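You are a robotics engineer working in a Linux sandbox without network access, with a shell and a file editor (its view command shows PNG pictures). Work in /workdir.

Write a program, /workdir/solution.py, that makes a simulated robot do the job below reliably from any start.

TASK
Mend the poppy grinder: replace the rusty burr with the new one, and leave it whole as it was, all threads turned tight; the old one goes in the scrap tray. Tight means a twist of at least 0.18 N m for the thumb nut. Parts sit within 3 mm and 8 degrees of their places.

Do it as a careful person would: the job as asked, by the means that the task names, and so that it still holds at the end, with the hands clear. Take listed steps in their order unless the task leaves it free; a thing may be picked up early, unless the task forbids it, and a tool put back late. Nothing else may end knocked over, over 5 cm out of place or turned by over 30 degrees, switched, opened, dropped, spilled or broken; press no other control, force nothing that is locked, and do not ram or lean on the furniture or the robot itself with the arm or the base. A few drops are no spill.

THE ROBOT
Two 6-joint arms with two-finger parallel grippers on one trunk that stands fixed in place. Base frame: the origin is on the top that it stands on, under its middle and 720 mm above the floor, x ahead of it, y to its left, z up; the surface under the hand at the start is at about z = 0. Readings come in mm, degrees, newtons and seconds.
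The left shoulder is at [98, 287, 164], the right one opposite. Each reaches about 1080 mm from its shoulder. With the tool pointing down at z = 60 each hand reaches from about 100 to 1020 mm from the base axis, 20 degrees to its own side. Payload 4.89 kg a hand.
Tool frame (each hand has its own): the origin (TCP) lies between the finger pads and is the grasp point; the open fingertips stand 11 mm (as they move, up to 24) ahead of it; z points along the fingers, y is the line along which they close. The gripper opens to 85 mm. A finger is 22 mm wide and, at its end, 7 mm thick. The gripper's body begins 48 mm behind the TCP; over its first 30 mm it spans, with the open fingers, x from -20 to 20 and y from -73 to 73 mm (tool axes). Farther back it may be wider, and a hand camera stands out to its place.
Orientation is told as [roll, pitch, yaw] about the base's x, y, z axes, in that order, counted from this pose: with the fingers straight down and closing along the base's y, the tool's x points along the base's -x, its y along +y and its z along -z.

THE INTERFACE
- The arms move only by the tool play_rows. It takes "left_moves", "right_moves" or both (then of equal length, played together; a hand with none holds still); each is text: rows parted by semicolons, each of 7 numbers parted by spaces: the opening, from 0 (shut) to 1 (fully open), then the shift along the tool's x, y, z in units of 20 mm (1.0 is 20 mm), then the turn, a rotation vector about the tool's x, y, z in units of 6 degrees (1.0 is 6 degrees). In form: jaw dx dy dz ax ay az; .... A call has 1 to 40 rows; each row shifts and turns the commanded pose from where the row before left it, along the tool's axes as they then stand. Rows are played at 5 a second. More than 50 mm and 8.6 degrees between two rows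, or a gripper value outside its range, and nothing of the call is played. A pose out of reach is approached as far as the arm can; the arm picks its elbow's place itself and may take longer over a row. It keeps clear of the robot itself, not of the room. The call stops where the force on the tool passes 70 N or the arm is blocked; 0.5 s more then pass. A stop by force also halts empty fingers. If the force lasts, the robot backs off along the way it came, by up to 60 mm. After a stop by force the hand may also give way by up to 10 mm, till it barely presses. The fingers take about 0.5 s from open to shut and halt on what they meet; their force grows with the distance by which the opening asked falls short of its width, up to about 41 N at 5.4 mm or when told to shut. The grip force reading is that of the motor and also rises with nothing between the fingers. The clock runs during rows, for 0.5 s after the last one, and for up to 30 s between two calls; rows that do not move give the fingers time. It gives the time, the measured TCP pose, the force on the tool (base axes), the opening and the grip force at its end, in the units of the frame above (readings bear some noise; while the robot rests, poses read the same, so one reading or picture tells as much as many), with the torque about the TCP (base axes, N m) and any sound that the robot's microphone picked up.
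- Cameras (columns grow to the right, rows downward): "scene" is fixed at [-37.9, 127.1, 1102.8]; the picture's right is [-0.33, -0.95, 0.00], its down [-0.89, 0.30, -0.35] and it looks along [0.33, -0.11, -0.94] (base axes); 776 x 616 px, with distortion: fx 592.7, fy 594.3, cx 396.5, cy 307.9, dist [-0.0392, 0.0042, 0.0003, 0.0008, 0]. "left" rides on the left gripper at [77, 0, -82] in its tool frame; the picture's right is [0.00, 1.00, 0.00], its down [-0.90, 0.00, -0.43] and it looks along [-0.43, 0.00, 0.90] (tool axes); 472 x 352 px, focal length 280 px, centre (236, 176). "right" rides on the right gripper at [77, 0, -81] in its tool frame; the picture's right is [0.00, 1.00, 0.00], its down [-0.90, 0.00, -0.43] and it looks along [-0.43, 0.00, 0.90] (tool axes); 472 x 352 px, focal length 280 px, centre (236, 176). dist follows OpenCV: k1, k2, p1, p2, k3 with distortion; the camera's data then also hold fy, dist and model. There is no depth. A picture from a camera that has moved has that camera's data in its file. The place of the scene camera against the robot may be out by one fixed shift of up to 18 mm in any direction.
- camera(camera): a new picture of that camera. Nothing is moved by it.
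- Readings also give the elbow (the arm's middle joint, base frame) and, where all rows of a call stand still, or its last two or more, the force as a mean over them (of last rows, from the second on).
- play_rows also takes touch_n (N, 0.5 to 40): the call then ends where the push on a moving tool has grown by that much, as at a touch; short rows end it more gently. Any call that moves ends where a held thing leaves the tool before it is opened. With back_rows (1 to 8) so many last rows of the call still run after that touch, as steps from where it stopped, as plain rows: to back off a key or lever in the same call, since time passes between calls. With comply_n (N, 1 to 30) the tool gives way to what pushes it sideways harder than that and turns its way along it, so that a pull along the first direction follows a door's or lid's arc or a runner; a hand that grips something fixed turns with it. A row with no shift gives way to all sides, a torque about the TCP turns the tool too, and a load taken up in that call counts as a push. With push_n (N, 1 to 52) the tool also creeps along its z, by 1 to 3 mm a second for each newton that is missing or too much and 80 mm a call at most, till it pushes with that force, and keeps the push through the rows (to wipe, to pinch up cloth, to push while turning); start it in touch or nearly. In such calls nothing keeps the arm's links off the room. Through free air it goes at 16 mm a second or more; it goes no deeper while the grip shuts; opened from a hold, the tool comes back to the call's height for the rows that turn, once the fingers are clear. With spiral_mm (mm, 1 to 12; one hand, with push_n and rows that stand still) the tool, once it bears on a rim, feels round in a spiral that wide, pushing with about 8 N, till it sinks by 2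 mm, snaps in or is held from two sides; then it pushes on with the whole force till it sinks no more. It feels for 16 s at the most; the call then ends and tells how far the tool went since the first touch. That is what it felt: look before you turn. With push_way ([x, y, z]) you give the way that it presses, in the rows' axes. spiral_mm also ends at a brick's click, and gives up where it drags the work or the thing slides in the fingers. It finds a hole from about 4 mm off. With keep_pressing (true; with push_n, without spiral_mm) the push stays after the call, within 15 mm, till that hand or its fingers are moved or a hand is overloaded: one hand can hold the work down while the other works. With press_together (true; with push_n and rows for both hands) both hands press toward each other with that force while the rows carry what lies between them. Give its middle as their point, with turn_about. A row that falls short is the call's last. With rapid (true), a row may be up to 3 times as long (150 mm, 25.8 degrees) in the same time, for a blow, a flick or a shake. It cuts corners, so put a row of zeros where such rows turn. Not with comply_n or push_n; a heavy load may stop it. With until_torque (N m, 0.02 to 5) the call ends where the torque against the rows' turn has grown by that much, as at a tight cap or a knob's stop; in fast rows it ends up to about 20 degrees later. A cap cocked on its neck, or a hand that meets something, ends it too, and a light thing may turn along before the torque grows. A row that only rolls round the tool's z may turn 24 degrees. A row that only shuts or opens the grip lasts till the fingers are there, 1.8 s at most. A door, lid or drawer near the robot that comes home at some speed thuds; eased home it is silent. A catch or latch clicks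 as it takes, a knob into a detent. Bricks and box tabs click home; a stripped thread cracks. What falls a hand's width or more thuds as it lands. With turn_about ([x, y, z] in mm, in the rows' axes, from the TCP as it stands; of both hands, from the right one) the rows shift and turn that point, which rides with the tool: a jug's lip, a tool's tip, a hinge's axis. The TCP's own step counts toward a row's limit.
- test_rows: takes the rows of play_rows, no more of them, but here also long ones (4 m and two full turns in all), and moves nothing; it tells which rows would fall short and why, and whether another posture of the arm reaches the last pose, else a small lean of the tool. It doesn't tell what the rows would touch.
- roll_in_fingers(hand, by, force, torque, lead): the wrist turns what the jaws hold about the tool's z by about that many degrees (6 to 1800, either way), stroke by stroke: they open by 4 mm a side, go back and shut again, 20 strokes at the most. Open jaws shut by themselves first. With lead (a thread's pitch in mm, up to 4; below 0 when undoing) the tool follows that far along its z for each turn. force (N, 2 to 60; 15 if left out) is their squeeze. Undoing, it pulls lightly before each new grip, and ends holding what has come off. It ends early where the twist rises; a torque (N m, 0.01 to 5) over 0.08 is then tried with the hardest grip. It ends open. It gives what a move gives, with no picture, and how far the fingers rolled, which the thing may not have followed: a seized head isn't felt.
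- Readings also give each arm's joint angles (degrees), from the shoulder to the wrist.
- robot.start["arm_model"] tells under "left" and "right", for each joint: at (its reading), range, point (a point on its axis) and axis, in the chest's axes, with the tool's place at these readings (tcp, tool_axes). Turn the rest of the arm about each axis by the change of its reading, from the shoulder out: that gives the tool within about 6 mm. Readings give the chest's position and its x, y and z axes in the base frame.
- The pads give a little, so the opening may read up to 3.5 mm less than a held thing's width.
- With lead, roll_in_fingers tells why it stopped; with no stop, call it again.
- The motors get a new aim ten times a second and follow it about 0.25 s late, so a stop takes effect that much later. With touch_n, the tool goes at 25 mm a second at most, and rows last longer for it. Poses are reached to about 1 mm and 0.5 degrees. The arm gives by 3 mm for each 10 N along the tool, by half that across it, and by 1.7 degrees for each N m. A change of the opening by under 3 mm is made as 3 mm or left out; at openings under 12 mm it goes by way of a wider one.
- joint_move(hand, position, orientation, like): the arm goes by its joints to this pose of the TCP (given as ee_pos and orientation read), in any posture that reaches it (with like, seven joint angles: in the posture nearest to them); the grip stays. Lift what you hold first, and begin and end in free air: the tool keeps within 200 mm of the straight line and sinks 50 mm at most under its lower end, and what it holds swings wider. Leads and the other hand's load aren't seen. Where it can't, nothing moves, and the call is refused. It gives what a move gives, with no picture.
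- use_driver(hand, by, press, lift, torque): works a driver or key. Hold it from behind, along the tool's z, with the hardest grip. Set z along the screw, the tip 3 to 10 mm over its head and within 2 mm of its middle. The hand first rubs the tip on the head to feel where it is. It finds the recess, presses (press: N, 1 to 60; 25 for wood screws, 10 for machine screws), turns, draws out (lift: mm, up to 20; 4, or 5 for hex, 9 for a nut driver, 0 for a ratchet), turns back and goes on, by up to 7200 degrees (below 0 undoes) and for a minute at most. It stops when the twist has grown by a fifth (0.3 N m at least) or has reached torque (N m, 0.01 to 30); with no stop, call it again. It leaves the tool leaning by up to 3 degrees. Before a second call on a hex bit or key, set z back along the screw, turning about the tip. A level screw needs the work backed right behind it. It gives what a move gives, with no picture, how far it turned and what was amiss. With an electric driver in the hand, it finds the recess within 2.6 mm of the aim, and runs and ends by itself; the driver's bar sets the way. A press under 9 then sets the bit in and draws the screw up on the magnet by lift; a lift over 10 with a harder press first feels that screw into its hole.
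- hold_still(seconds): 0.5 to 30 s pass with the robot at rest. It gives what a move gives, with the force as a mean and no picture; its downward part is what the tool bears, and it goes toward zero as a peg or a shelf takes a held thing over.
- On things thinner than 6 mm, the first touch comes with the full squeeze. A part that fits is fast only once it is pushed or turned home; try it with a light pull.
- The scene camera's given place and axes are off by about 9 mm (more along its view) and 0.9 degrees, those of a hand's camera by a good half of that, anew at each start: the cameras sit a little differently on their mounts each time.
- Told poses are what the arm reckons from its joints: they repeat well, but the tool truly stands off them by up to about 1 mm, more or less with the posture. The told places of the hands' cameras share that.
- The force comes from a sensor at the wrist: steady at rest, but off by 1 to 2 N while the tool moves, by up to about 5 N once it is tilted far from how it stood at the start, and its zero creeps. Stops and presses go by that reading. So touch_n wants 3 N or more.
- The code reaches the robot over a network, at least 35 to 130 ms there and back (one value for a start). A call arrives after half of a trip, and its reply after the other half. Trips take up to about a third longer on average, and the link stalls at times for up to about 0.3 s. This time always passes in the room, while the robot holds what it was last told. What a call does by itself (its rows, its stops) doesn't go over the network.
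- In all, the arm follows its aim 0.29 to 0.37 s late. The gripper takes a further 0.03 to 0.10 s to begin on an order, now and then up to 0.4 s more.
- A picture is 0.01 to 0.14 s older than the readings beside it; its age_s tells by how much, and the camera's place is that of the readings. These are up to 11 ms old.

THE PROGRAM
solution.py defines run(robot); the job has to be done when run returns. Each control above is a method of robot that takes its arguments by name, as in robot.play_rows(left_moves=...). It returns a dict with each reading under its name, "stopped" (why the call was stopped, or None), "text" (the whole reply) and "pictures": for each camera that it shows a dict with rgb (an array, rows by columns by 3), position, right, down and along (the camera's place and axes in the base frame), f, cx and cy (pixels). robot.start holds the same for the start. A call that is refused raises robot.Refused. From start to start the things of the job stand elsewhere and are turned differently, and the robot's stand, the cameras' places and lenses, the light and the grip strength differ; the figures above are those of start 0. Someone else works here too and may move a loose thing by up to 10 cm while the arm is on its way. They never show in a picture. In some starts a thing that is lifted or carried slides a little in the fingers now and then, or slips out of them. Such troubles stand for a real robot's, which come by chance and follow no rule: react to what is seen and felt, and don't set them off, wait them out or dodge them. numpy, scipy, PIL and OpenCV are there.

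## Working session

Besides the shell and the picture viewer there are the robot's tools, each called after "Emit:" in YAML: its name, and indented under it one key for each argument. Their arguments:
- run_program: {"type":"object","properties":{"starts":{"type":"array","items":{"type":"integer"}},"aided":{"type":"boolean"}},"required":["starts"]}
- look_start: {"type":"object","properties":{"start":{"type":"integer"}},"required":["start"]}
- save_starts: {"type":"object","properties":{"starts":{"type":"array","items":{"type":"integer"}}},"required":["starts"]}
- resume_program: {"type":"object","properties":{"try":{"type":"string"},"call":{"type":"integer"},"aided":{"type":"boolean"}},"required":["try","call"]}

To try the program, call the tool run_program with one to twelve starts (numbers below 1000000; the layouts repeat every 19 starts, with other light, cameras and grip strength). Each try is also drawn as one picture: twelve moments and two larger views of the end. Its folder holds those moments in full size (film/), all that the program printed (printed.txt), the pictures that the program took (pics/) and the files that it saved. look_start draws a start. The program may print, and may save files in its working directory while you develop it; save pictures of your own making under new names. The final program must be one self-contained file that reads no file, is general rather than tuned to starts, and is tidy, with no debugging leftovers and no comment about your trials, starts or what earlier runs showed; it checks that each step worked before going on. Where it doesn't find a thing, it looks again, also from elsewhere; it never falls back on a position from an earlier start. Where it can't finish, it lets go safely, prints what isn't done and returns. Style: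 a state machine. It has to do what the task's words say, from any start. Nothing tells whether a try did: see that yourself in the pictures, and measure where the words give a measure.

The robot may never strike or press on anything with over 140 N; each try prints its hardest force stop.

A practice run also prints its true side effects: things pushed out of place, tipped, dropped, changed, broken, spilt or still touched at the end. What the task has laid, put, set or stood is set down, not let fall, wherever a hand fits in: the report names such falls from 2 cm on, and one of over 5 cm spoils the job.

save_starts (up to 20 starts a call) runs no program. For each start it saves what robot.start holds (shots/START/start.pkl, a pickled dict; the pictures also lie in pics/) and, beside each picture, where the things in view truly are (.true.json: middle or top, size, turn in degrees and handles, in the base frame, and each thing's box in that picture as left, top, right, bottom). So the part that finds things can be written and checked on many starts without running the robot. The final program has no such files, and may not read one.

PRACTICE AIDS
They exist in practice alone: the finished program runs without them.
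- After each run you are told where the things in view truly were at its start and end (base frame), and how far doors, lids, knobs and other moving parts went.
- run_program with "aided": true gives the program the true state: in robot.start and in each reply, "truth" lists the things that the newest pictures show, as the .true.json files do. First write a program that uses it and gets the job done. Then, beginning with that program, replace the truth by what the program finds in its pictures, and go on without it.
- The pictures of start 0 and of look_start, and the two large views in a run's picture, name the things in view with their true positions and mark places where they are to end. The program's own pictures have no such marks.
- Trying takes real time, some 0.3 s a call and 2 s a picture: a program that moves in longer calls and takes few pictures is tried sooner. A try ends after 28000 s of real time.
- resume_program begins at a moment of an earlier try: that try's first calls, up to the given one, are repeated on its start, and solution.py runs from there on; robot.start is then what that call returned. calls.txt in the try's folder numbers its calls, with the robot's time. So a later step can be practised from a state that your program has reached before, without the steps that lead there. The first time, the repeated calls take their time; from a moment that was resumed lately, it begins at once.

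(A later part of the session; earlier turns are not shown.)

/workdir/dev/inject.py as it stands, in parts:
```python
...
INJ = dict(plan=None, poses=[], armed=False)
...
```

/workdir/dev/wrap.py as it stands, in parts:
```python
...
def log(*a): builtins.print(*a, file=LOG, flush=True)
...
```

Emit:
run_program:
  starts: [100,101,102,103,104,105,106,107,108,109,110,111]
  aided: true

```text
start 100: the program ran to its end; ended at 422 s after 209 calls; force stops 0; side effects: none; picture: runs/012_start100/film.png
truly, at the start (base frame, mm): new burr middle [290.0, 255.0, 37.0], turned -40.0 degrees; poppy grinder crank middle [267.0, 45.0, 96.0], turned -94.0 degrees; thumb nut middle [270.0, 87.0, 110.0], turned -94.0 degrees; rusty burr middle [270.0, 87.0, 64.0], turned -94.0 degrees; scrap tray top [450.0, 230.0, 16.0], turned -94.0 degrees; poppy grinder board middle [345.0, 82.0, 6.0], turned -94.0 degrees; poppy grinder middle [265.0, 87.0, 62.0], turned -94.0 degrees; scrap tray middle [450.0, 230.0, 23.0], turned -94.0 degrees; poppy grinder leaflet middle [496.0, -427.0, 133.0], turned -88.0 degrees
truly, at the end (base frame, mm): new burr middle [270.0, 87.0, 63.0], turned -94.0 degrees; poppy grinder crank middle [266.0, 46.0, 96.0], turned -95.0 degrees; thumb nut middle [270.0, 87.0, 110.0], turned -31.0 degrees; rusty burr middle [457.0, 221.0, 41.0], turned -90.0 degrees; scrap tray top [450.0, 230.0, 16.0], turned -94.0 degrees; poppy grinder middle [265.0, 87.0, 62.0], turned -94.0 degrees; poppy grinder board middle [345.0, 82.0, 6.0], turned -94.0 degrees; scrap tray middle [450.0, 230.0, 23.0], turned -94.0 degrees
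PUT_ASIDE: injected slip
SCRAP: injected slip
MOUNT: injected slip
Done: the new burr is in, the thumb nut is tightened to 0.28 N m and the rusty burr is in the scrap tray.
cpu 11

start 101: the program ran to its end; ended at 515 s after 263 calls; force stops 0; side effects: none; picture: runs/012_start101/film.png
truly, at the start (base frame, mm): new burr middle [219.0, 282.0, 37.0], turned -51.0 degrees; poppy grinder crank middle [166.0, 60.0, 96.0], turned -85.0 degrees; thrust collar middle [163.0, 101.0, 95.0], turned -85.0 degrees; thumb nut middle [163.0, 101.0, 110.0], turned -85.0 degrees; rusty burr middle [163.0, 101.0, 64.0], turned -85.0 degrees; scrap tray top [320.0, 269.0, 16.0], turned -85.0 degrees; poppy grinder board middle [238.0, 107.0, 6.0], turned -85.0 degrees; poppy grinder middle [158.0, 101.0, 62.0], turned -85.0 degrees; scrap tray middle [320.0, 269.0, 23.0], turned -85.0 degrees
truly, at the end (base frame, mm): new burr middle [163.0, 101.0, 63.0], turned -145.0 degrees; poppy grinder crank middle [166.0, 60.0, 96.0], turned -86.0 degrees; thrust collar middle [163.0, 102.0, 95.0], turned -110.0 degrees; thumb nut middle [163.0, 101.0, 110.0], turned 44.0 degrees; rusty burr middle [320.0, 267.0, 41.0], turned -90.0 degrees; scrap tray top [320.0, 269.0, 16.0], turned -85.0 degrees; poppy grinder middle [158.0, 101.0, 62.0], turned -85.0 degrees; poppy grinder board middle [238.0, 107.0, 6.0], turned -85.0 degrees; scrap tray middle [320.0, 269.0, 23.0], turned -85.0 degrees
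PUT_ASIDE: injected slip
PUT_ASIDE: injected slip
MOUNT: injected slip
Done: the new burr is in, the thumb nut is tightened to 0.28 N m and the rusty burr is in the scrap tray.
cpu 15

start 102: the program ran to its end; ended at 519 s after 268 calls; force stops 0; side effects: none; picture: runs/012_start102/film.png
truly, at the start (base frame, mm): new burr middle [205.0, -35.0, 37.0], turned -101.0 degrees; poppy grinder crank middle [255.0, 33.0, 96.0], turned -95.0 degrees; thumb nut middle [258.0, 74.0, 110.0], turned -95.0 degrees; rusty burr middle [258.0, 74.0, 64.0], turned -95.0 degrees; scrap tray top [441.0, 214.0, 16.0], turned -95.0 degrees; scrap tray middle [441.0, 214.0, 23.0], turned -95.0 degrees; poppy grinder leaflet middle [492.0, -440.0, 133.0], turned -104.0 degrees; poppy grinder board middle [333.0, 68.0, 6.0], turned -95.0 degrees
truly, at the end (base frame, mm): new burr middle [258.0, 75.0, 63.0], turned 85.0 degrees; poppy grinder crank middle [253.0, 34.0, 96.0], turned -96.0 degrees; thumb nut middle [258.0, 75.0, 110.0], turned 168.0 degrees; rusty burr middle [440.0, 215.0, 41.0], turned -90.0 degrees; scrap tray top [441.0, 215.0, 16.0], turned -95.0 degrees; poppy grinder middle [253.0, 75.0, 62.0], turned -95.0 degrees; poppy grinder board middle [333.0, 68.0, 6.0], turned -95.0 degrees; scrap tray middle [441.0, 215.0, 23.0], turned -95.0 degrees
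MOUNT: injected slip
MOUNT: injected slip
MOUNT: injected slip
Done: the new burr is in, the thumb nut is tightened to 0.28 N m and the rusty burr is in the scrap tray.
cpu 15

start 103: the program ran to its end; ended at 488 s after 279 calls; force stops 0; side effects: none; picture: runs/012_start103/film.png
truly, at the start (base frame, mm): new burr middle [254.0, 254.0, 37.0], turned 43.0 degrees; poppy grinder crank middle [248.0, 9.0, 96.0], turned -90.0 degrees; thrust collar middle [248.0, 50.0, 95.0], turned -90.0 degrees; thumb nut middle [248.0, 50.0, 110.0], turned -90.0 degrees; rusty burr middle [248.0, 50.0, 64.0], turned -90.0 degrees; scrap tray top [419.0, 205.0, 16.0], turned -90.0 degrees; scrap tray middle [419.0, 205.0, 23.0], turned -90.0 degrees; poppy grinder board middle [323.0, 50.0, 6.0], turned -90.0 degrees; poppy grinder middle [243.0, 50.0, 62.0], turned -90.0 degrees
truly, at the end (base frame, mm): new burr middle [248.0, 51.0, 64.0], turned -29.0 degrees; poppy grinder crank middle [249.0, 8.0, 93.0], turned -89.0 degrees; thrust collar middle [248.0, 50.0, 97.0], turned 23.0 degrees; thumb nut middle [270.0, 33.0, 74.0], turned -74.0 degrees; rusty burr middle [420.0, 207.0, 41.0], turned -90.0 degrees; scrap tray top [419.0, 205.0, 16.0], turned -90.0 degrees; scrap tray middle [419.0, 205.0, 23.0], turned -90.0 degrees; poppy grinder board middle [323.0, 50.0, 6.0], turned -90.0 degrees; poppy grinder middle [243.0, 50.0, 62.0], turned -90.0 degrees
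PUT_ASIDE: injected slip
MOUNT: injected slip
FETCH: stopped in row 3 (right hand): the held thing left the tool; the commanded pose is now the measured one
FETCH: stopped in row 3 (right hand): the held thing left the tool; the commanded pose is now the measured one
MOUNT: injected slip
FETCH: the thumb nut is nowhere to be seen
Not done: the thumb nut is not in its place; the thumb nut is not tightened.
cpu 24

start 104: the program ran to its end; ended at 258 s after 148 calls; force stops 0; side effects: burr old was dropped, not set down; picture: runs/012_start104/film.png
truly, at the start (base frame, mm): new burr middle [301.0, 231.0, 37.0], turned -73.0 degrees; poppy grinder crank middle [236.0, 21.0, 96.0], turned -84.0 degrees; thrust collar middle [231.0, 62.0, 95.0], turned -84.0 degrees; thumb nut middle [231.0, 62.0, 110.0], turned -84.0 degrees; rusty burr middle [231.0, 62.0, 64.0], turned -84.0 degrees; poppy grinder board middle [306.0, 70.0, 6.0], turned -84.0 degrees; scrap tray middle [383.0, 235.0, 23.0], turned -84.0 degrees
truly, at the end (base frame, mm): new burr middle [301.0, 231.0, 37.0], turned -73.0 degrees; poppy grinder crank middle [366.0, 129.0, 31.0], turned 179.0 degrees; thrust collar middle [378.0, 80.0, 19.0], turned -119.0 degrees; thumb nut middle [448.0, 32.0, 20.0], turned 169.0 degrees; rusty burr middle [292.0, 177.0, 27.0], turned -80.0 degrees; scrap tray top [383.0, 235.0, 16.0], turned -84.0 degrees; scrap tray middle [383.0, 235.0, 23.0], turned -84.0 degrees; poppy grinder middle [226.0, 61.0, 62.0], turned -84.0 degrees; poppy grinder board middle [305.0, 70.0, 6.0], turned -84.0 degrees
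PUT_ASIDE: injected slip
SCRAP: injected slip
FETCH: the rusty burr is not where it just was
FETCH: the rusty burr is not where it just was
FETCH: the rusty burr is not where it just was
FETCH: the rusty burr is not where it just was
FETCH: the rusty burr is not where it just was
FETCH: the rusty burr is not where it just was
FETCH: the rusty burr is not where it just was
FETCH: the rusty burr is not where it just was
FETCH: the rusty burr is not where it just was
FETCH: the rusty burr is not where it just was
FETCH: the rusty burr is not where it just was
FETCH: the rusty burr is not where it just was
FETCH: the rusty burr is not where it just was
FETCH: the rusty burr is not where it just was
Not done: the new burr is not in its place; the crank is not in its place; the collar is not in its place; the thumb nut is not in its place; the thumb nut is not tightened; the rusty burr is not in the scrap tray.
cpu 10

start 105: the program ran to its end; ended at 255 s after 153 calls; force stops 0; side effects: burr old was dropped, not set down; picture: runs/012_start105/film.png
truly, at the start (base frame, mm): new burr middle [356.0, 327.0, 37.0], turned 142.0 degrees; poppy grinder crank middle [293.0, 114.0, 96.0], turned -90.0 degrees; thrust collar middle [293.0, 156.0, 95.0], turned -90.0 degrees; thumb nut middle [293.0, 156.0, 110.0], turned -90.0 degrees; rusty burr middle [293.0, 156.0, 64.0], turned -90.0 degrees; scrap tray top [463.0, 311.0, 16.0], turned -90.0 degrees; poppy grinder board middle [368.0, 156.0, 6.0], turned -90.0 degrees; poppy grinder middle [288.0, 156.0, 62.0], turned -90.0 degrees; scrap tray middle [463.0, 311.0, 23.0], turned -90.0 degrees; poppy grinder leaflet middle [610.0, -310.0, 133.0], turned -95.0 degrees
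truly, at the end (base frame, mm): new burr middle [356.0, 327.0, 37.0], turned 142.0 degrees; poppy grinder crank middle [418.0, 164.0, 31.0], turned -89.0 degrees; thrust collar middle [477.0, 151.0, 19.0], turned -116.0 degrees; rusty burr middle [489.0, 314.0, 31.0], turned -89.0 degrees; scrap tray top [476.0, 311.0, 16.0], turned -88.0 degrees; scrap tray middle [476.0, 311.0, 23.0], turned -88.0 degrees; poppy grinder board middle [368.0, 156.0, 6.0], turned -90.0 degrees; poppy grinder middle [288.0, 156.0, 62.0], turned -90.0 degrees
PUT_ASIDE: injected slip
TAKE_OFF: the fingers met something on their way to the rusty burr
SCRAP: injected slip
FETCH: there is no way to grip the rusty burr where it lies
FETCH: there is no way to grip the rusty burr where it lies
FETCH: there is no way to grip the rusty burr where it lies
FETCH: there is no way to grip the rusty burr where it lies
FETCH: the rusty burr is not where it just was
FETCH: there is no way to grip the rusty burr where it lies
FETCH: there is no way to grip the rusty burr where it lies
FETCH: there is no way to grip the rusty burr where it lies
FETCH: there is no way to grip the rusty burr where it lies
FETCH: there is no way to grip the rusty burr where it lies
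FETCH: there is no way to grip the rusty burr where it lies
FETCH: there is no way to grip the rusty burr where it lies
FETCH: there is no way to grip the rusty burr where it lies
Not done: the new burr is not in its place; the crank is not in its place; the collar is not in its place; the thumb nut is not in its place; the thumb nut is not tightened; the rusty burr is not in the scrap tray.
cpu 15

start 106: the program ran to its end; ended at 392 s after 220 calls; force stops 0; side effects: none; picture: runs/012_start106/film.png
truly, at the start (base frame, mm): new burr middle [231.0, 289.0, 37.0], turned 61.0 degrees; poppy grinder crank middle [288.0, 112.0, 96.0], turned -87.0 degrees; thrust collar middle [285.0, 154.0, 95.0], turned -87.0 degrees; thumb nut middle [285.0, 154.0, 110.0], turned -87.0 degrees; rusty burr middle [285.0, 154.0, 64.0], turned -87.0 degrees; scrap tray top [403.0, 316.0, 16.0], turned -113.0 degrees; poppy grinder middle [280.0, 153.0, 62.0], turned -87.0 degrees; poppy grinder board middle [360.0, 158.0, 6.0], turned -87.0 degrees; scrap tray middle [403.0, 316.0, 23.0], turned -113.0 degrees
truly, at the end (base frame, mm): new burr middle [270.0, 286.0, 27.0], turned -177.0 degrees; poppy grinder crank middle [434.0, 106.0, 31.0], turned -180.0 degrees; thrust collar middle [410.0, 167.0, 19.0], turned -147.0 degrees; thumb nut middle [471.0, 166.0, 20.0], turned 175.0 degrees; rusty burr middle [403.0, 315.0, 41.0], turned -90.0 degrees; scrap tray top [403.0, 316.0, 16.0], turned -113.0 degrees; scrap tray middle [403.0, 316.0, 23.0], turned -113.0 degrees; poppy grinder board middle [360.0, 158.0, 6.0], turned -87.0 degrees; poppy grinder middle [281.0, 154.0, 62.0], turned -87.0 degrees
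MOUNT: injected slip
MOUNT: stopped in row 4 (right hand): the held thing left the tool; the commanded pose is now the measured one
FETCH: the new burr is nowhere to be seen
Not done: the new burr is not in its place; the crank is not in its place; the collar is not in its place; the thumb nut is not in its place; the thumb nut is not tightened.
cpu 36

start 107: the program ran to its end; ended at 439 s after 274 calls; force stops 0; side effects: none; picture: runs/012_start107/film.png
truly, at the start (base frame, mm): new burr middle [292.0, 237.0, 31.0], turned 4.0 degrees; poppy grinder crank middle [207.0, -38.0, 96.0], turned -94.0 degrees; thrust collar middle [210.0, 3.0, 95.0], turned -94.0 degrees; thumb nut middle [210.0, 3.0, 110.0], turned -94.0 degrees; rusty burr middle [210.0, 3.0, 64.0], turned -94.0 degrees; scrap tray top [390.0, 146.0, 16.0], turned -94.0 degrees; scrap tray middle [390.0, 146.0, 23.0], turned -94.0 degrees; poppy grinder board middle [284.0, -2.0, 6.0], turned -94.0 degrees
truly, at the end (base frame, mm): new burr middle [210.0, 3.0, 64.0], turned 145.0 degrees; poppy grinder crank middle [261.0, -44.0, 28.0], turned -98.0 degrees; thrust collar middle [393.0, -8.0, 19.0], turned -146.0 degrees; thumb nut middle [338.0, -77.0, 20.0], turned 151.0 degrees; rusty burr middle [391.0, 142.0, 41.0], turned -90.0 degrees; scrap tray top [390.0, 146.0, 16.0], turned -94.0 degrees; poppy grinder middle [205.0, 4.0, 62.0], turned -94.0 degrees; poppy grinder board middle [284.0, -2.0, 6.0], turned -94.0 degrees; scrap tray middle [390.0, 146.0, 23.0], turned -94.0 degrees
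PUT_ASIDE: injected slip
PUT_ASIDE: there is no firm ground for the new burr there
MOUNT: stopped in row 14 (right hand): the held thing left the tool; the commanded pose is now the measured one
FETCH: the crank is not where it just was
FETCH: the crank is not where it just was
FETCH: the crank is not where it just was
FETCH: stopped in row 3 (right hand): the held thing left the tool; the commanded pose is now the measured one
FETCH: the crank is not where it just was
FETCH: the fingers missed the crank
FETCH: the crank is not where it just was
FETCH: the crank is not where it just was
FETCH: the crank is not where it just was
FETCH: the crank is not where it just was
FETCH: stopped in row 3 (right hand): the held thing left the tool; the commanded pose is now the measured one
FETCH: the crank is not where it just was
FETCH: the fingers missed the crank
Not done: the crank is not in its place; the collar is not in its place; the thumb nut is not in its place; the thumb nut is not tightened.
cpu 37

start 108: the program ran to its end; ended at 287 s after 176 calls; force stops 0; side effects: none; picture: runs/012_start108/film.png
truly, at the start (base frame, mm): new burr middle [226.0, 310.0, 37.0], turned -10.0 degrees; poppy grinder crank middle [212.0, 54.0, 96.0], turned -87.0 degrees; thrust collar middle [210.0, 96.0, 95.0], turned -87.0 degrees; thumb nut middle [210.0, 96.0, 110.0], turned -87.0 degrees; rusty burr middle [210.0, 96.0, 64.0], turned -87.0 degrees; scrap tray top [372.0, 259.0, 16.0], turned -87.0 degrees; poppy grinder board middle [285.0, 99.0, 6.0], turned -87.0 degrees; scrap tray middle [372.0, 259.0, 23.0], turned -87.0 degrees; poppy grinder middle [205.0, 96.0, 62.0], turned -87.0 degrees; poppy grinder leaflet middle [547.0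, -362.0, 133.0], turned -81.0 degrees
truly, at the end (base frame, mm): new burr middle [210.0, 96.0, 64.0], turned -28.0 degrees; poppy grinder crank middle [335.0, 108.0, 39.0], turned -90.0 degrees; thrust collar middle [334.0, 103.0, 19.0], turned -146.0 degrees; thumb nut middle [394.0, 107.0, 20.0], turned 172.0 degrees; rusty burr middle [373.0, 258.0, 41.0], turned -90.0 degrees; scrap tray top [372.0, 259.0, 16.0], turned -87.0 degrees; poppy grinder board middle [284.0, 100.0, 6.0], turned -87.0 degrees; poppy grinder middle [205.0, 96.0, 62.0], turned -87.0 degrees; scrap tray middle [372.0, 259.0, 23.0], turned -87.0 degrees
PUT_ASIDE: injected slip
FETCH: the crank is not where it just was
FETCH: the crank is not where it just was
FETCH: the crank is not where it just was
FETCH: the crank is not where it just was
FETCH: the crank is not where it just was
FETCH: the crank is not where it just was
FETCH: the crank is not where it just was
FETCH: the crank is not where it just was
FETCH: the crank is not where it just was
FETCH: the crank is not where it just was
FETCH: the crank is not where it just was
FETCH: the crank is not where it just was
FETCH: the crank is not where it just was
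FETCH: the crank is not where it just was
FETCH: the crank is not where it just was
Not done: the crank is not in its place; the collar is not in its place; the thumb nut is not in its place; the thumb nut is not tightened.
cpu 14

start 109: the program ran to its end; ended at 394 s after 230 calls; force stops 0; side effects: none; picture: runs/012_start109/film.png
truly, at the start (base frame, mm): new burr middle [132.0, 184.0, 37.0], turned -67.0 degrees; poppy grinder crank middle [157.0, -6.0, 96.0], turned -93.0 degrees; thrust collar middle [159.0, 36.0, 95.0], turned -93.0 degrees; thumb nut middle [159.0, 36.0, 110.0], turned -93.0 degrees; rusty burr middle [159.0, 36.0, 64.0], turned -93.0 degrees; scrap tray top [276.0, 249.0, 16.0], turned -14.0 degrees; poppy grinder board middle [234.0, 32.0, 6.0], turned -93.0 degrees; poppy grinder middle [154.0, 36.0, 62.0], turned -93.0 degrees
truly, at the end (base frame, mm): new burr middle [159.0, 36.0, 64.0], turned -93.0 degrees; poppy grinder crank middle [156.0, -7.0, 93.0], turned -93.0 degrees; thrust collar middle [229.0, 7.0, 19.0], turned -166.0 degrees; thumb nut middle [307.0, 26.0, 20.0], turned 159.0 degrees; rusty burr middle [275.0, 241.0, 41.0], turned -89.0 degrees; scrap tray top [277.0, 249.0, 16.0], turned -14.0 degrees; poppy grinder middle [154.0, 36.0, 62.0], turned -93.0 degrees; poppy grinder board middle [234.0, 32.0, 6.0], turned -93.0 degrees; scrap tray middle [277.0, 249.0, 23.0], turned -14.0 degrees
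PUT_ASIDE: injected slip
PUT_ASIDE: injected slip
SCRAP: injected slip
PUT_ASIDE: stopped in row 11 (right hand): the held thing left the tool; the commanded pose is now the measured one
FETCH: there is no way to grip the collar where it lies
FETCH: there is no way to grip the collar where it lies
FETCH: there is no way to grip the collar where it lies
FETCH: there is no way to grip the collar where it lies
FETCH: there is no way to grip the collar where it lies
FETCH: there is no way to grip the collar where it lies
FETCH: there is no way to grip the collar where it lies
FETCH: there is no way to grip the collar where it lies
FETCH: there is no way to grip the collar where it lies
FETCH: there is no way to grip the collar where it lies
FETCH: there is no way to grip the collar where it lies
FETCH: there is no way to grip the collar where it lies
Not done: the collar is not in its place; the thumb nut is not in its place; the thumb nut is not tightened.
cpu 16

start 110: the program ran to its end; ended at 234 s after 130 calls; force stops 0; side effects: none; picture: runs/012_start110/film.png
truly, at the start (base frame, mm): new burr middle [285.0, 187.0, 37.0], turned -168.0 degrees; poppy grinder crank middle [265.0, 34.0, 96.0], turned -91.0 degrees; thrust collar middle [266.0, 76.0, 95.0], turned -91.0 degrees; thumb nut middle [266.0, 75.0, 110.0], turned -91.0 degrees; rusty burr middle [266.0, 75.0, 64.0], turned -91.0 degrees; scrap tray top [437.0, 229.0, 16.0], turned -91.0 degrees; poppy grinder board middle [341.0, 75.0, 6.0], turned -91.0 degrees; poppy grinder middle [261.0, 75.0, 62.0], turned -91.0 degrees; scrap tray middle [437.0, 229.0, 23.0], turned -91.0 degrees
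truly, at the end (base frame, mm): new burr middle [285.0, 187.0, 37.0], turned -168.0 degrees; poppy grinder crank middle [402.0, -13.0, 31.0], turned 1.0 degrees; thrust collar middle [389.0, 70.0, 19.0], turned -146.0 degrees; thumb nut middle [450.0, 68.0, 20.0], turned 172.0 degrees; rusty burr middle [266.0, 75.0, 64.0], turned -136.0 degrees; scrap tray top [437.0, 229.0, 16.0], turned -91.0 degrees; poppy grinder middle [261.0, 75.0, 62.0], turned -91.0 degrees; poppy grinder board middle [341.0, 75.0, 6.0], turned -91.0 degrees; scrap tray middle [437.0, 229.0, 23.0], turned -91.0 degrees
SCRAP: injected slip
FETCH: the rusty burr is nowhere to be seen
Not done: the new burr is not in its place; the crank is not in its place; the collar is not in its place; the thumb nut is not in its place; the thumb nut is not tightened; the rusty burr is not in the scrap tray.
cpu 10

start 111: the program ran to its end; ended at 585 s after 314 calls; force stops 0; side effects: none; picture: runs/012_start111/film.png
truly, at the start (base frame, mm): new burr middle [217.0, 196.0, 37.0], turned -77.0 degrees; poppy grinder crank middle [223.0, -6.0, 96.0], turned -96.0 degrees; thrust collar middle [227.0, 36.0, 95.0], turned -96.0 degrees; thumb nut middle [227.0, 36.0, 110.0], turned -96.0 degrees; rusty burr middle [227.0, 36.0, 64.0], turned -96.0 degrees; scrap tray top [347.0, 234.0, 16.0], turned -149.0 degrees; poppy grinder board middle [302.0, 27.0, 6.0], turned -96.0 degrees
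truly, at the end (base frame, mm): new burr middle [227.0, 36.0, 63.0], turned 144.0 degrees; poppy grinder crank middle [222.0, -5.0, 96.0], turned -97.0 degrees; thrust collar middle [228.0, 36.0, 95.0], turned 147.0 degrees; thumb nut middle [227.0, 36.0, 110.0], turned 131.0 degrees; rusty burr middle [347.0, 227.0, 41.0], turned -90.0 degrees; scrap tray top [347.0, 234.0, 16.0], turned -149.0 degrees; poppy grinder middle [222.0, 37.0, 62.0], turned -96.0 degrees; poppy grinder board middle [302.0, 28.0, 6.0], turned -96.0 degrees; scrap tray middle [347.0, 234.0, 23.0], turned -149.0 degrees
PUT_ASIDE: injected slip
MOUNT: injected slip
MOUNT: injected slip
Done: the new burr is in, the thumb nut is tightened to 0.28 N m and the rusty burr is in the scrap tray.
cpu 19
```

```bash
cd /workdir && cat > dev/brief.sh <<'E'
#!/bin/bash
# brief.sh RUN PATTERN [lines] [nth]: the log from the nth match on, without routine moves
awk -v p="$2" -v k="${4:-1}" '$0~p{n++} n>=k' /workdir/runs/$1/log.txt | grep -E '^(==|!!)|^ +#|spot|refine|left the tool|INJ|shot|touch|push' | sed 's/^ *//; s/  */ /g; s/the held thing left the tool.*/LEFT/; s/ [0-9.]*s$//' | awk '/ shot /{s=$3; next} {if(s&&/^(spot|refine)/){printf "[%s] ",s}; print}' | cut -c1-140 | head -${3:-30}
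E
chmod +x dev/brief.sh; echo == 104; dev/brief.sh 012_start104 'SCRAP: inj' 12; echo == 105; dev/brief.sh 012_start105 'SCRAP: inj' 14; echo == 106; dev/brief.sh 012_start106 'MOUNT: stopped' 16;  echo == 108; dev/brief.sh 012_start108 'PUT_ASIDE: inj' 5;  dev/brief.sh 012_start108 'fetch crank' 8; echo == 110; dev/brief.sh 012_start110 'SCRAP: inj' 10
```

```text
== 104
!! SCRAP: injected slip
== recover rusty burr
== fetch rusty burr
# old 292.0 177.0 27.0 yaw -80.0 tilt 105 [1.0, 53.0]
[17] spot rusty burr None
[18] spot rusty burr 318.7 185.4 32.4 yaw -170.0 tilt 101.4 s 0.69 e 0.56 c 1.00 v 1.00 err 3.7 1.3 0.6 dyaw 30.0
[19] spot rusty burr 314.3 178.5 39.6 yaw -158.5 tilt 100.6 s 0.69 e 0.58 c 0.97 v 1.00 err -1.4 -2.9 8.1 dyaw -18.5
[20] refine rusty burr 314.1 179.2 37.9 yaw -131.1 tilt 98.8 s 0.57 e 0.45 c 0.98 v 1.00 err -1.5 -3.3 7.2 dyaw 8.9
!! FETCH: the rusty burr is not where it just was
== recover rusty burr
== fetch rusty burr
[21] spot rusty burr 319.3 178.6 40.5 yaw -168.2 tilt 103.2 s 0.66 e 0.53 c 0.98 v 1.00 err 3.7 -2.3 7.9 dyaw -28.2
== 105
!! SCRAP: injected slip
== recover rusty burr
== fetch rusty burr
# old 489.0 314.0 31.0 yaw -89.0 tilt 105 [-4.0, 66.0]
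# tray 476.0 311.0 23.0 yaw -88.0 tilt 0 [12.0, 34.0]
[20] spot rusty burr 464.9 331.6 38.0 yaw -78.5 tilt 105.9 s 0.42 e 0.27 c 0.76 v 1.00 err -21.7 -5.9 0.3 dyaw 10.5
[21] spot rusty burr 464.9 320.8 33.8 yaw -11.3 tilt 101.9 s 0.71 e 0.63 c 0.95 v 1.00 err -0.5 2.3 -2.2 dyaw 17.7
[22] spot rusty burr 463.3 321.2 35.7 yaw -16.2 tilt 104.1 s 0.64 e 0.48 c 1.00 v 1.00 err -2.3 2.4 -1.3 dyaw 12.8
[23] refine rusty burr 462.9 319.7 38.5 yaw -14.7 tilt 103.5 s 0.63 e 0.45 c 0.97 v 1.00 err -2.7 1.0 1.8 dyaw 14.3
!! FETCH: there is no way to grip the rusty burr where it lies
== recover rusty burr
== fetch rusty burr
[24] spot rusty burr 462.7 319.7 40.6 yaw -15.1 tilt 102.3 s 0.64 e 0.50 c 0.96 v 1.00 err -2.7 1.5 4.4 dyaw 13.9
[25] refine rusty burr 462.6 319.3 40.3 yaw -6.1 tilt 103.4 s 0.60 e 0.45 c 0.98 v 1.00 err -2.9 1.2 3.6 dyaw 22.9
== 106
!! MOUNT: stopped in row 4 (right hand): LEFT
== recover new burr
== fetch new burr
# new 270.0 286.0 27.0 yaw -177.0 tilt 105 [-8.0, 62.0]
[34] spot new burr 270.0 240.9 12.8 yaw 43.1 tilt 2.5 s 0.42 e 0.24 c 0.68 v 1.00 err -0.7 -44.3 10.3 dyaw -19.9
[35] spot new burr 266.7 259.6 34.9 yaw 83.1 tilt 102.1 s 0.63 e 0.62 c 0.77 v 1.00 err -0.9 -2.6 2.8 dyaw 20.1
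[36] spot new burr 265.8 258.1 38.3 yaw 84.1 tilt 105.4 s 0.44 e 0.38 c 0.67 v 1.00 err -4.2 -4.2 4.8 dyaw 21.1
[37] spot new burr 267.5 260.4 34.5 yaw 83.8 tilt 102.7 s 0.75 e 0.70 c 0.95 v 1.00 err -0.5 -1.7 2.0 dyaw 20.8
[38] spot new burr 267.5 260.0 31.9 yaw 72.8 tilt 106.8 s 0.43 e 0.36 c 0.67 v 1.00 err 3.8 -3.3 -2.2 dyaw 9.8
[39] spot new burr 266.5 259.1 36.9 yaw 82.4 tilt 103.8 s 0.58 e 0.60 c 0.67 v 1.00 err -1.3 -3.1 4.1 dyaw 19.4
[40] spot new burr 263.9 258.4 38.6 yaw 80.7 tilt 103.3 s 0.46 e 0.40 c 0.67 v 1.00 err -0.5 -4.3 5.9 dyaw 17.7
[41] spot new burr 274.9 255.7 12.0 yaw 1.2 tilt 0.0 s 0.57 e 0.33 c 0.93 v 1.00 err 4.9 -30.3 9.5 dyaw -1.8
[42] spot new burr 266.4 259.0 34.7 yaw 75.5 tilt 105.7 s 0.41 e 0.31 c 0.67 v 1.00 err 2.7 -4.2 1.0 dyaw 12.5
[43] spot new burr 405.1 272.7 15.4 yaw 38.6 tilt 0.4 s 0.53 e 0.25 c 0.95 v 1.00 err 135.2 -13.4 12.9 dyaw -24.4
[44] spot new burr 406.2 271.4 16.0 yaw 20.6 tilt 3.1 s 0.50 e 0.24 c 0.90 v 1.00 err 135.9 -15.8 13.6 dyaw 17.6
[45] spot new burr 312.7 101.6 25.6 yaw -5.1 tilt 0.0 s 0.44 e 0.27 c 0.69 v 1.00 err 42.7 -184.4 23.2 dyaw -8.1
== 108
!! PUT_ASIDE: injected slip
== recover collar
== take_off crank
# collar 334.0 103.0 19.0 yaw -146.0 tilt 0 [12.0, 25.0]
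[12] spot_on_post crank 209.4 96.1 81.1 yaw -87.9 tilt 3.9 s 0.71 e 0.66 c 1.00 v 1.00 err -0.1 1.2 4.3 dyaw -0.9
== fetch crank
[25] spot crank 335.7 155.7 12.0 yaw -91.3 tilt 0.0 s 0.70 e 0.50 c 1.00 v 1.00 err -0.2 7.0 -8.0 dyaw -1.3
[26] refine crank 335.7 155.7 12.0 yaw -91.1 tilt 0.0 s 0.59 e 0.35 c 0.95 v 1.00 err -0.0 6.9 -8.0 dyaw -1.1
!! FETCH: the crank is not where it just was
== recover crank
== fetch crank
[27] spot crank 338.4 152.4 12.0 yaw -89.4 tilt 0.0 s 0.69 e 0.50 c 0.97 v 1.00 err 3.9 3.6 -8.0 dyaw 0.6
[28] refine crank 338.3 152.4 12.0 yaw -89.8 tilt 0.0 s 0.59 e 0.34 c 0.97 v 1.00 err 3.4 3.6 -8.0 dyaw 0.2
== 110
!! SCRAP: injected slip
== recover rusty burr
== fetch rusty burr
# old 266.0 75.0 64.0 yaw -136.0 tilt 0 [39.0, 88.0]
[19] spot rusty burr None
[20] spot rusty burr None
[21] spot rusty burr None
[22] spot rusty burr None
[23] spot rusty burr None
[24] spot rusty burr None
```

```bash
cd /workdir && echo == 103; dev/brief.sh 012_start103 'MOUNT: inj' 44; echo == 109; dev/brief.sh 012_start109 'fetch collar' 26; echo == 107; dev/brief.sh 012_start107 'MOUNT: stopped' 16
```

```text
== 103
!! MOUNT: injected slip
== recover new burr
== fetch new burr
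# new 255.0 254.0 37.0 yaw 45.0 tilt 0 [12.0, 61.0]
[23] spot new burr 254.8 242.0 12.0 yaw 15.1 tilt 0.0 s 0.34 e 0.25 c 0.48 v 1.00 err -0.2 -12.0 -0.5 dyaw -29.9
[24] spot new burr 254.2 253.2 12.9 yaw 52.0 tilt 0.8 s 0.78 e 0.64 c 1.00 v 1.00 err -0.6 -0.5 0.4 dyaw 7.0
[25] spot new burr 255.7 254.6 8.6 yaw -11.2 tilt 1.7 s 0.79 e 0.66 c 1.00 v 1.00 err 1.0 1.3 -3.9 dyaw 3.8
[26] refine new burr 254.7 253.7 12.7 yaw 42.1 tilt 0.5 s 0.73 e 0.60 c 0.99 v 1.00 err -0.2 -0.4 0.3 dyaw -2.9
103 208.6 r7 254.6 253.8 75.8 | 0.1 0.3 132.4 | F 0.1 0.4 0.2 | Tz 0.03 | g 36.3 touch_n=7 
# new 255.0 253.0 51.0 yaw 43.0 tilt 0 [26.0, 75.0]
[27] spot_in_hand new burr 254.6 253.3 27.0 yaw 42.4 tilt 0.5 s 0.71 e 0.61 c 0.89 v 0.68 err -0.6 0.3 0.6 dyaw -0.6
== mount new burr
# new 248.0 50.0 151.0 yaw -29.0 tilt 0 [126.0, 175.0]
[28] spot_in_hand new burr 248.4 49.9 126.1 yaw -29.3 tilt 0.9 s 0.72 e 0.57 c 0.95 v 0.70 err 0.2 0.1 -0.3 dyaw -0.3
110 223.2 r29 248.4 49.8 103.1 | -0.1 0.1 60.8 | F 0.4 -0.1 -1.9 | Tz 0.02 | g 16.1 touch_n=5 the force on the tool changed by as much 
# new 248.0 50.0 64.0 yaw -29.0 tilt 0 [39.0, 88.0]
[29] spot_on_post new burr 248.4 50.0 41.0 yaw -79.8 tilt 0.4 s 0.66 e 0.45 c 0.99 v 1.00 err 0.4 -0.2 1.6 dyaw 9.2
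== fetch crank
[30] spot crank 438.2 -13.1 12.0 yaw 179.9 tilt 0.0 s 0.64 e 0.58 c 0.73 v 1.00 err 0.5 -0.0 -0.0 dyaw -0.1
[31] refine crank 438.6 -12.6 12.0 yaw -179.2 tilt 0.0 s 0.66 e 0.60 c 0.75 v 1.00 err 0.9 -0.2 0.0 dyaw 0.8
121 239.5 r7 438.0 -12.4 37.7 | -0.3 0.2 0.4 | F -0.6 0.1 -0.2 | Tz 0.04 | g 50.4 touch_n=7 
123 242.2 r3 438.1 -12.3 52.6 | -0.3 0.1 0.4 | F -0.5 -0.1 -1.1 | Tz 0.02 | g 0.0 LEFT
!! FETCH: stopped in row 3 (right hand): LEFT
== recover crank
== fetch crank
# crank 398.0 -12.0 31.0 yaw 179.0 tilt 0 [12.0, 50.0]
[32] spot crank 439.6 -12.4 12.0 yaw -179.7 tilt 0.0 s 0.75 e 0.65 c 0.90 v 1.00 err 0.9 -0.5 0.0 dyaw 1.3
[33] refine crank 439.6 -12.3 12.0 yaw 179.8 tilt 0.0 s 0.67 e 0.63 c 0.73 v 1.00 err 0.8 -0.2 0.0 dyaw 0.8
131 255.2 r7 439.6 -13.0 36.8 | -0.1 0.2 0.1 | F -0.1 0.2 0.4 | Tz 0.03 | g 50.4 touch_n=7 
133 257.8 r3 439.9 -12.8 52.2 | -0.1 0.2 -0.3 | F -0.6 0.2 -0.8 | Tz 0.01 | g 0.0 LEFT
!! FETCH: stopped in row 3 (right hand): LEFT
== recover crank
== fetch crank
[34] spot crank 441.1 -12.6 12.0 yaw -179.7 tilt 0.0 s 0.73 e 0.63 c 0.88 v 1.00 err 1.4 -0.8 -0.0 dyaw 1.3
[35] refine crank 440.9 -12.6 12.0 yaw 179.8 tilt 0.0 s 0.68 e 0.63 c 0.76 v 1.00 err 1.2 -0.4 0.0 dyaw 0.8
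141 270.5 r7 441.1 -12.3 36.9 | 0.0 -0.2 -0.1 | F 0.1 0.0 -0.1 | Tz 0.03 | g 50.4 touch_n=7 
# crank 399.0 -12.0 46.0 yaw 180.0 tilt 0 [27.0, 65.0]
[36] spot_in_hand crank 441.1 -11.9 27.2 yaw -179.9 tilt 0.8 s 0.66 e 0.78 c 0.47 v 0.87 err 1.6 0.1 0.7 dyaw 0.1
== mount crank
# crank 249.0 7.0 141.0 yaw -90.0 tilt 4 [118.0, 164.0]
[37] spot_in_hand crank 248.6 51.0 125.3 yaw -89.2 tilt 3.6 s 0.75 e 0.69 c 0.96 v 0.89 err 0.2 2.1 0.7 dyaw 0.8
148 283.4 r16 248.3 51.7 101.9 | 0.0 3.2 90.6 | F 0.0 0.0 0.1 | Tz 0.02 | g 31.2 touch_n=5 the force on the tool changed by as much 
# crank 249.0 8.0 93.0 yaw -89.0 tilt 5 [69.0, 117.0]
[38] spot_on_post crank 248.1 50.0 80.2 yaw -88.9 tilt 2.0 s 0.80 e 0.67 c 1.00 v 1.00 err -0.2 0.6 4.8 dyaw 0.1
== 109
== fetch collar
[45] spot collar 229.0 0.3 23.6 yaw 0.8 tilt 92.7 s 0.37 e 0.40 c 0.46 v 1.00 err 6.3 -6.7 4.3
[46] spot collar 230.5 6.5 12.0 yaw 0.0 tilt 0.0 s 0.56 e 0.85 c 0.13 v 1.00 err 1.5 -0.5 -0.7
[47] spot collar 229.8 6.4 12.0 yaw -0.0 tilt 0.0 s 0.77 e 0.64 c 0.96 v 1.00 err 0.8 -0.6 -0.7
[48] refine collar 229.3 6.7 12.0 yaw -0.0 tilt 0.0 s 0.74 e 0.71 c 0.79 v 1.00 err 0.3 -0.3 -0.7
!! FETCH: there is no way to grip the collar where it lies
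== recover collar
== fetch collar
[49] spot collar 229.3 6.5 12.0 yaw -0.0 tilt 0.0 s 0.72 e 0.78 c 0.63 v 1.00 err 0.3 -0.5 -0.7
[50] refine collar 229.3 6.5 12.0 yaw -0.0 tilt 0.0 s 0.74 e 0.70 c 0.80 v 1.00 err 0.3 -0.5 -0.7
!! FETCH: there is no way to grip the collar where it lies
== recover collar
== fetch collar
[51] spot collar 229.5 6.3 12.0 yaw -0.0 tilt 0.0 s 0.80 e 0.68 c 0.98 v 1.00 err 0.5 -0.7 -0.7
[52] refine collar 229.2 6.4 12.0 yaw -0.0 tilt 0.0 s 0.75 e 0.73 c 0.79 v 1.00 err 0.2 -0.6 -0.7
!! FETCH: there is no way to grip the collar where it lies
== recover collar
== fetch collar
[53] spot collar 229.1 6.3 12.0 yaw -0.0 tilt 0.0 s 0.72 e 0.80 c 0.59 v 1.00 err 0.1 -0.7 -0.7
[54] refine collar 229.4 6.5 12.0 yaw -0.0 tilt 0.0 s 0.74 e 0.72 c 0.77 v 1.00 err 0.4 -0.5 -0.7
!! FETCH: there is no way to grip the collar where it lies
== recover collar
== fetch collar
[55] spot collar 229.7 6.3 12.0 yaw -0.0 tilt 0.0 s 0.78 e 0.65 c 0.98 v 1.00 err 0.7 -0.7 -0.7
[56] refine collar 229.4 6.4 12.0 yaw -0.0 tilt 0.0 s 0.74 e 0.71 c 0.79 v 1.00 err 0.4 -0.6 -0.7
!! FETCH: there is no way to grip the collar where it lies
== 107
!! MOUNT: stopped in row 14 (right hand): LEFT
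== recover crank
== take_stock crank
# crank 261.0 -43.0 26.0 yaw -93.0 tilt 90 [8.0, 44.0]
# nut 338.0 -77.0 20.0 yaw 151.0 tilt 0 [12.0, 28.0]
[36] spot_on_post crank 209.6 4.1 77.4 yaw -74.6 tilt 5.1 s 0.54 e 0.24 c 1.00 v 1.00 err -40.2 6.3 66.7 dyaw 18.4
[37] spot_on_post crank 209.7 3.8 107.6 yaw -52.5 tilt 6.9 s 0.42 e 0.18 c 1.00 v 0.69 err -25.4 12.9 95.6 dyaw 40.5
== fetch crank
[38] spot crank 185.3 -19.6 40.7 yaw -32.6 tilt 91.1 s 0.51 e 0.27 c 1.00 v 1.00 err -50.4 -13.7 12.9 dyaw 60.4
[39] spot crank 296.2 -7.9 27.8 yaw -103.4 tilt 90.0 s 0.57 e 0.41 c 0.94 v 1.00 err 8.3 -1.0 0.6 dyaw -10.4
[40] spot crank 280.7 -4.1 40.5 yaw -92.6 tilt 94.2 s 0.66 e 0.51 c 1.00 v 1.00 err -1.8 -0.5 13.8 dyaw 0.4
[41] refine crank 280.6 -3.3 42.2 yaw -96.1 tilt 93.9 s 0.49 e 0.40 c 0.88 v 1.00 err -1.1 0.0 12.5 dyaw -3.1
!! FETCH: the crank is not where it just was
== recover crank
== fetch crank
[42] spot crank 289.8 -3.9 27.3 yaw -97.1 tilt 89.5 s 0.53 e 0.35 c 0.93 v 1.00 err 6.1 0.2 0.2 dyaw -4.1
```

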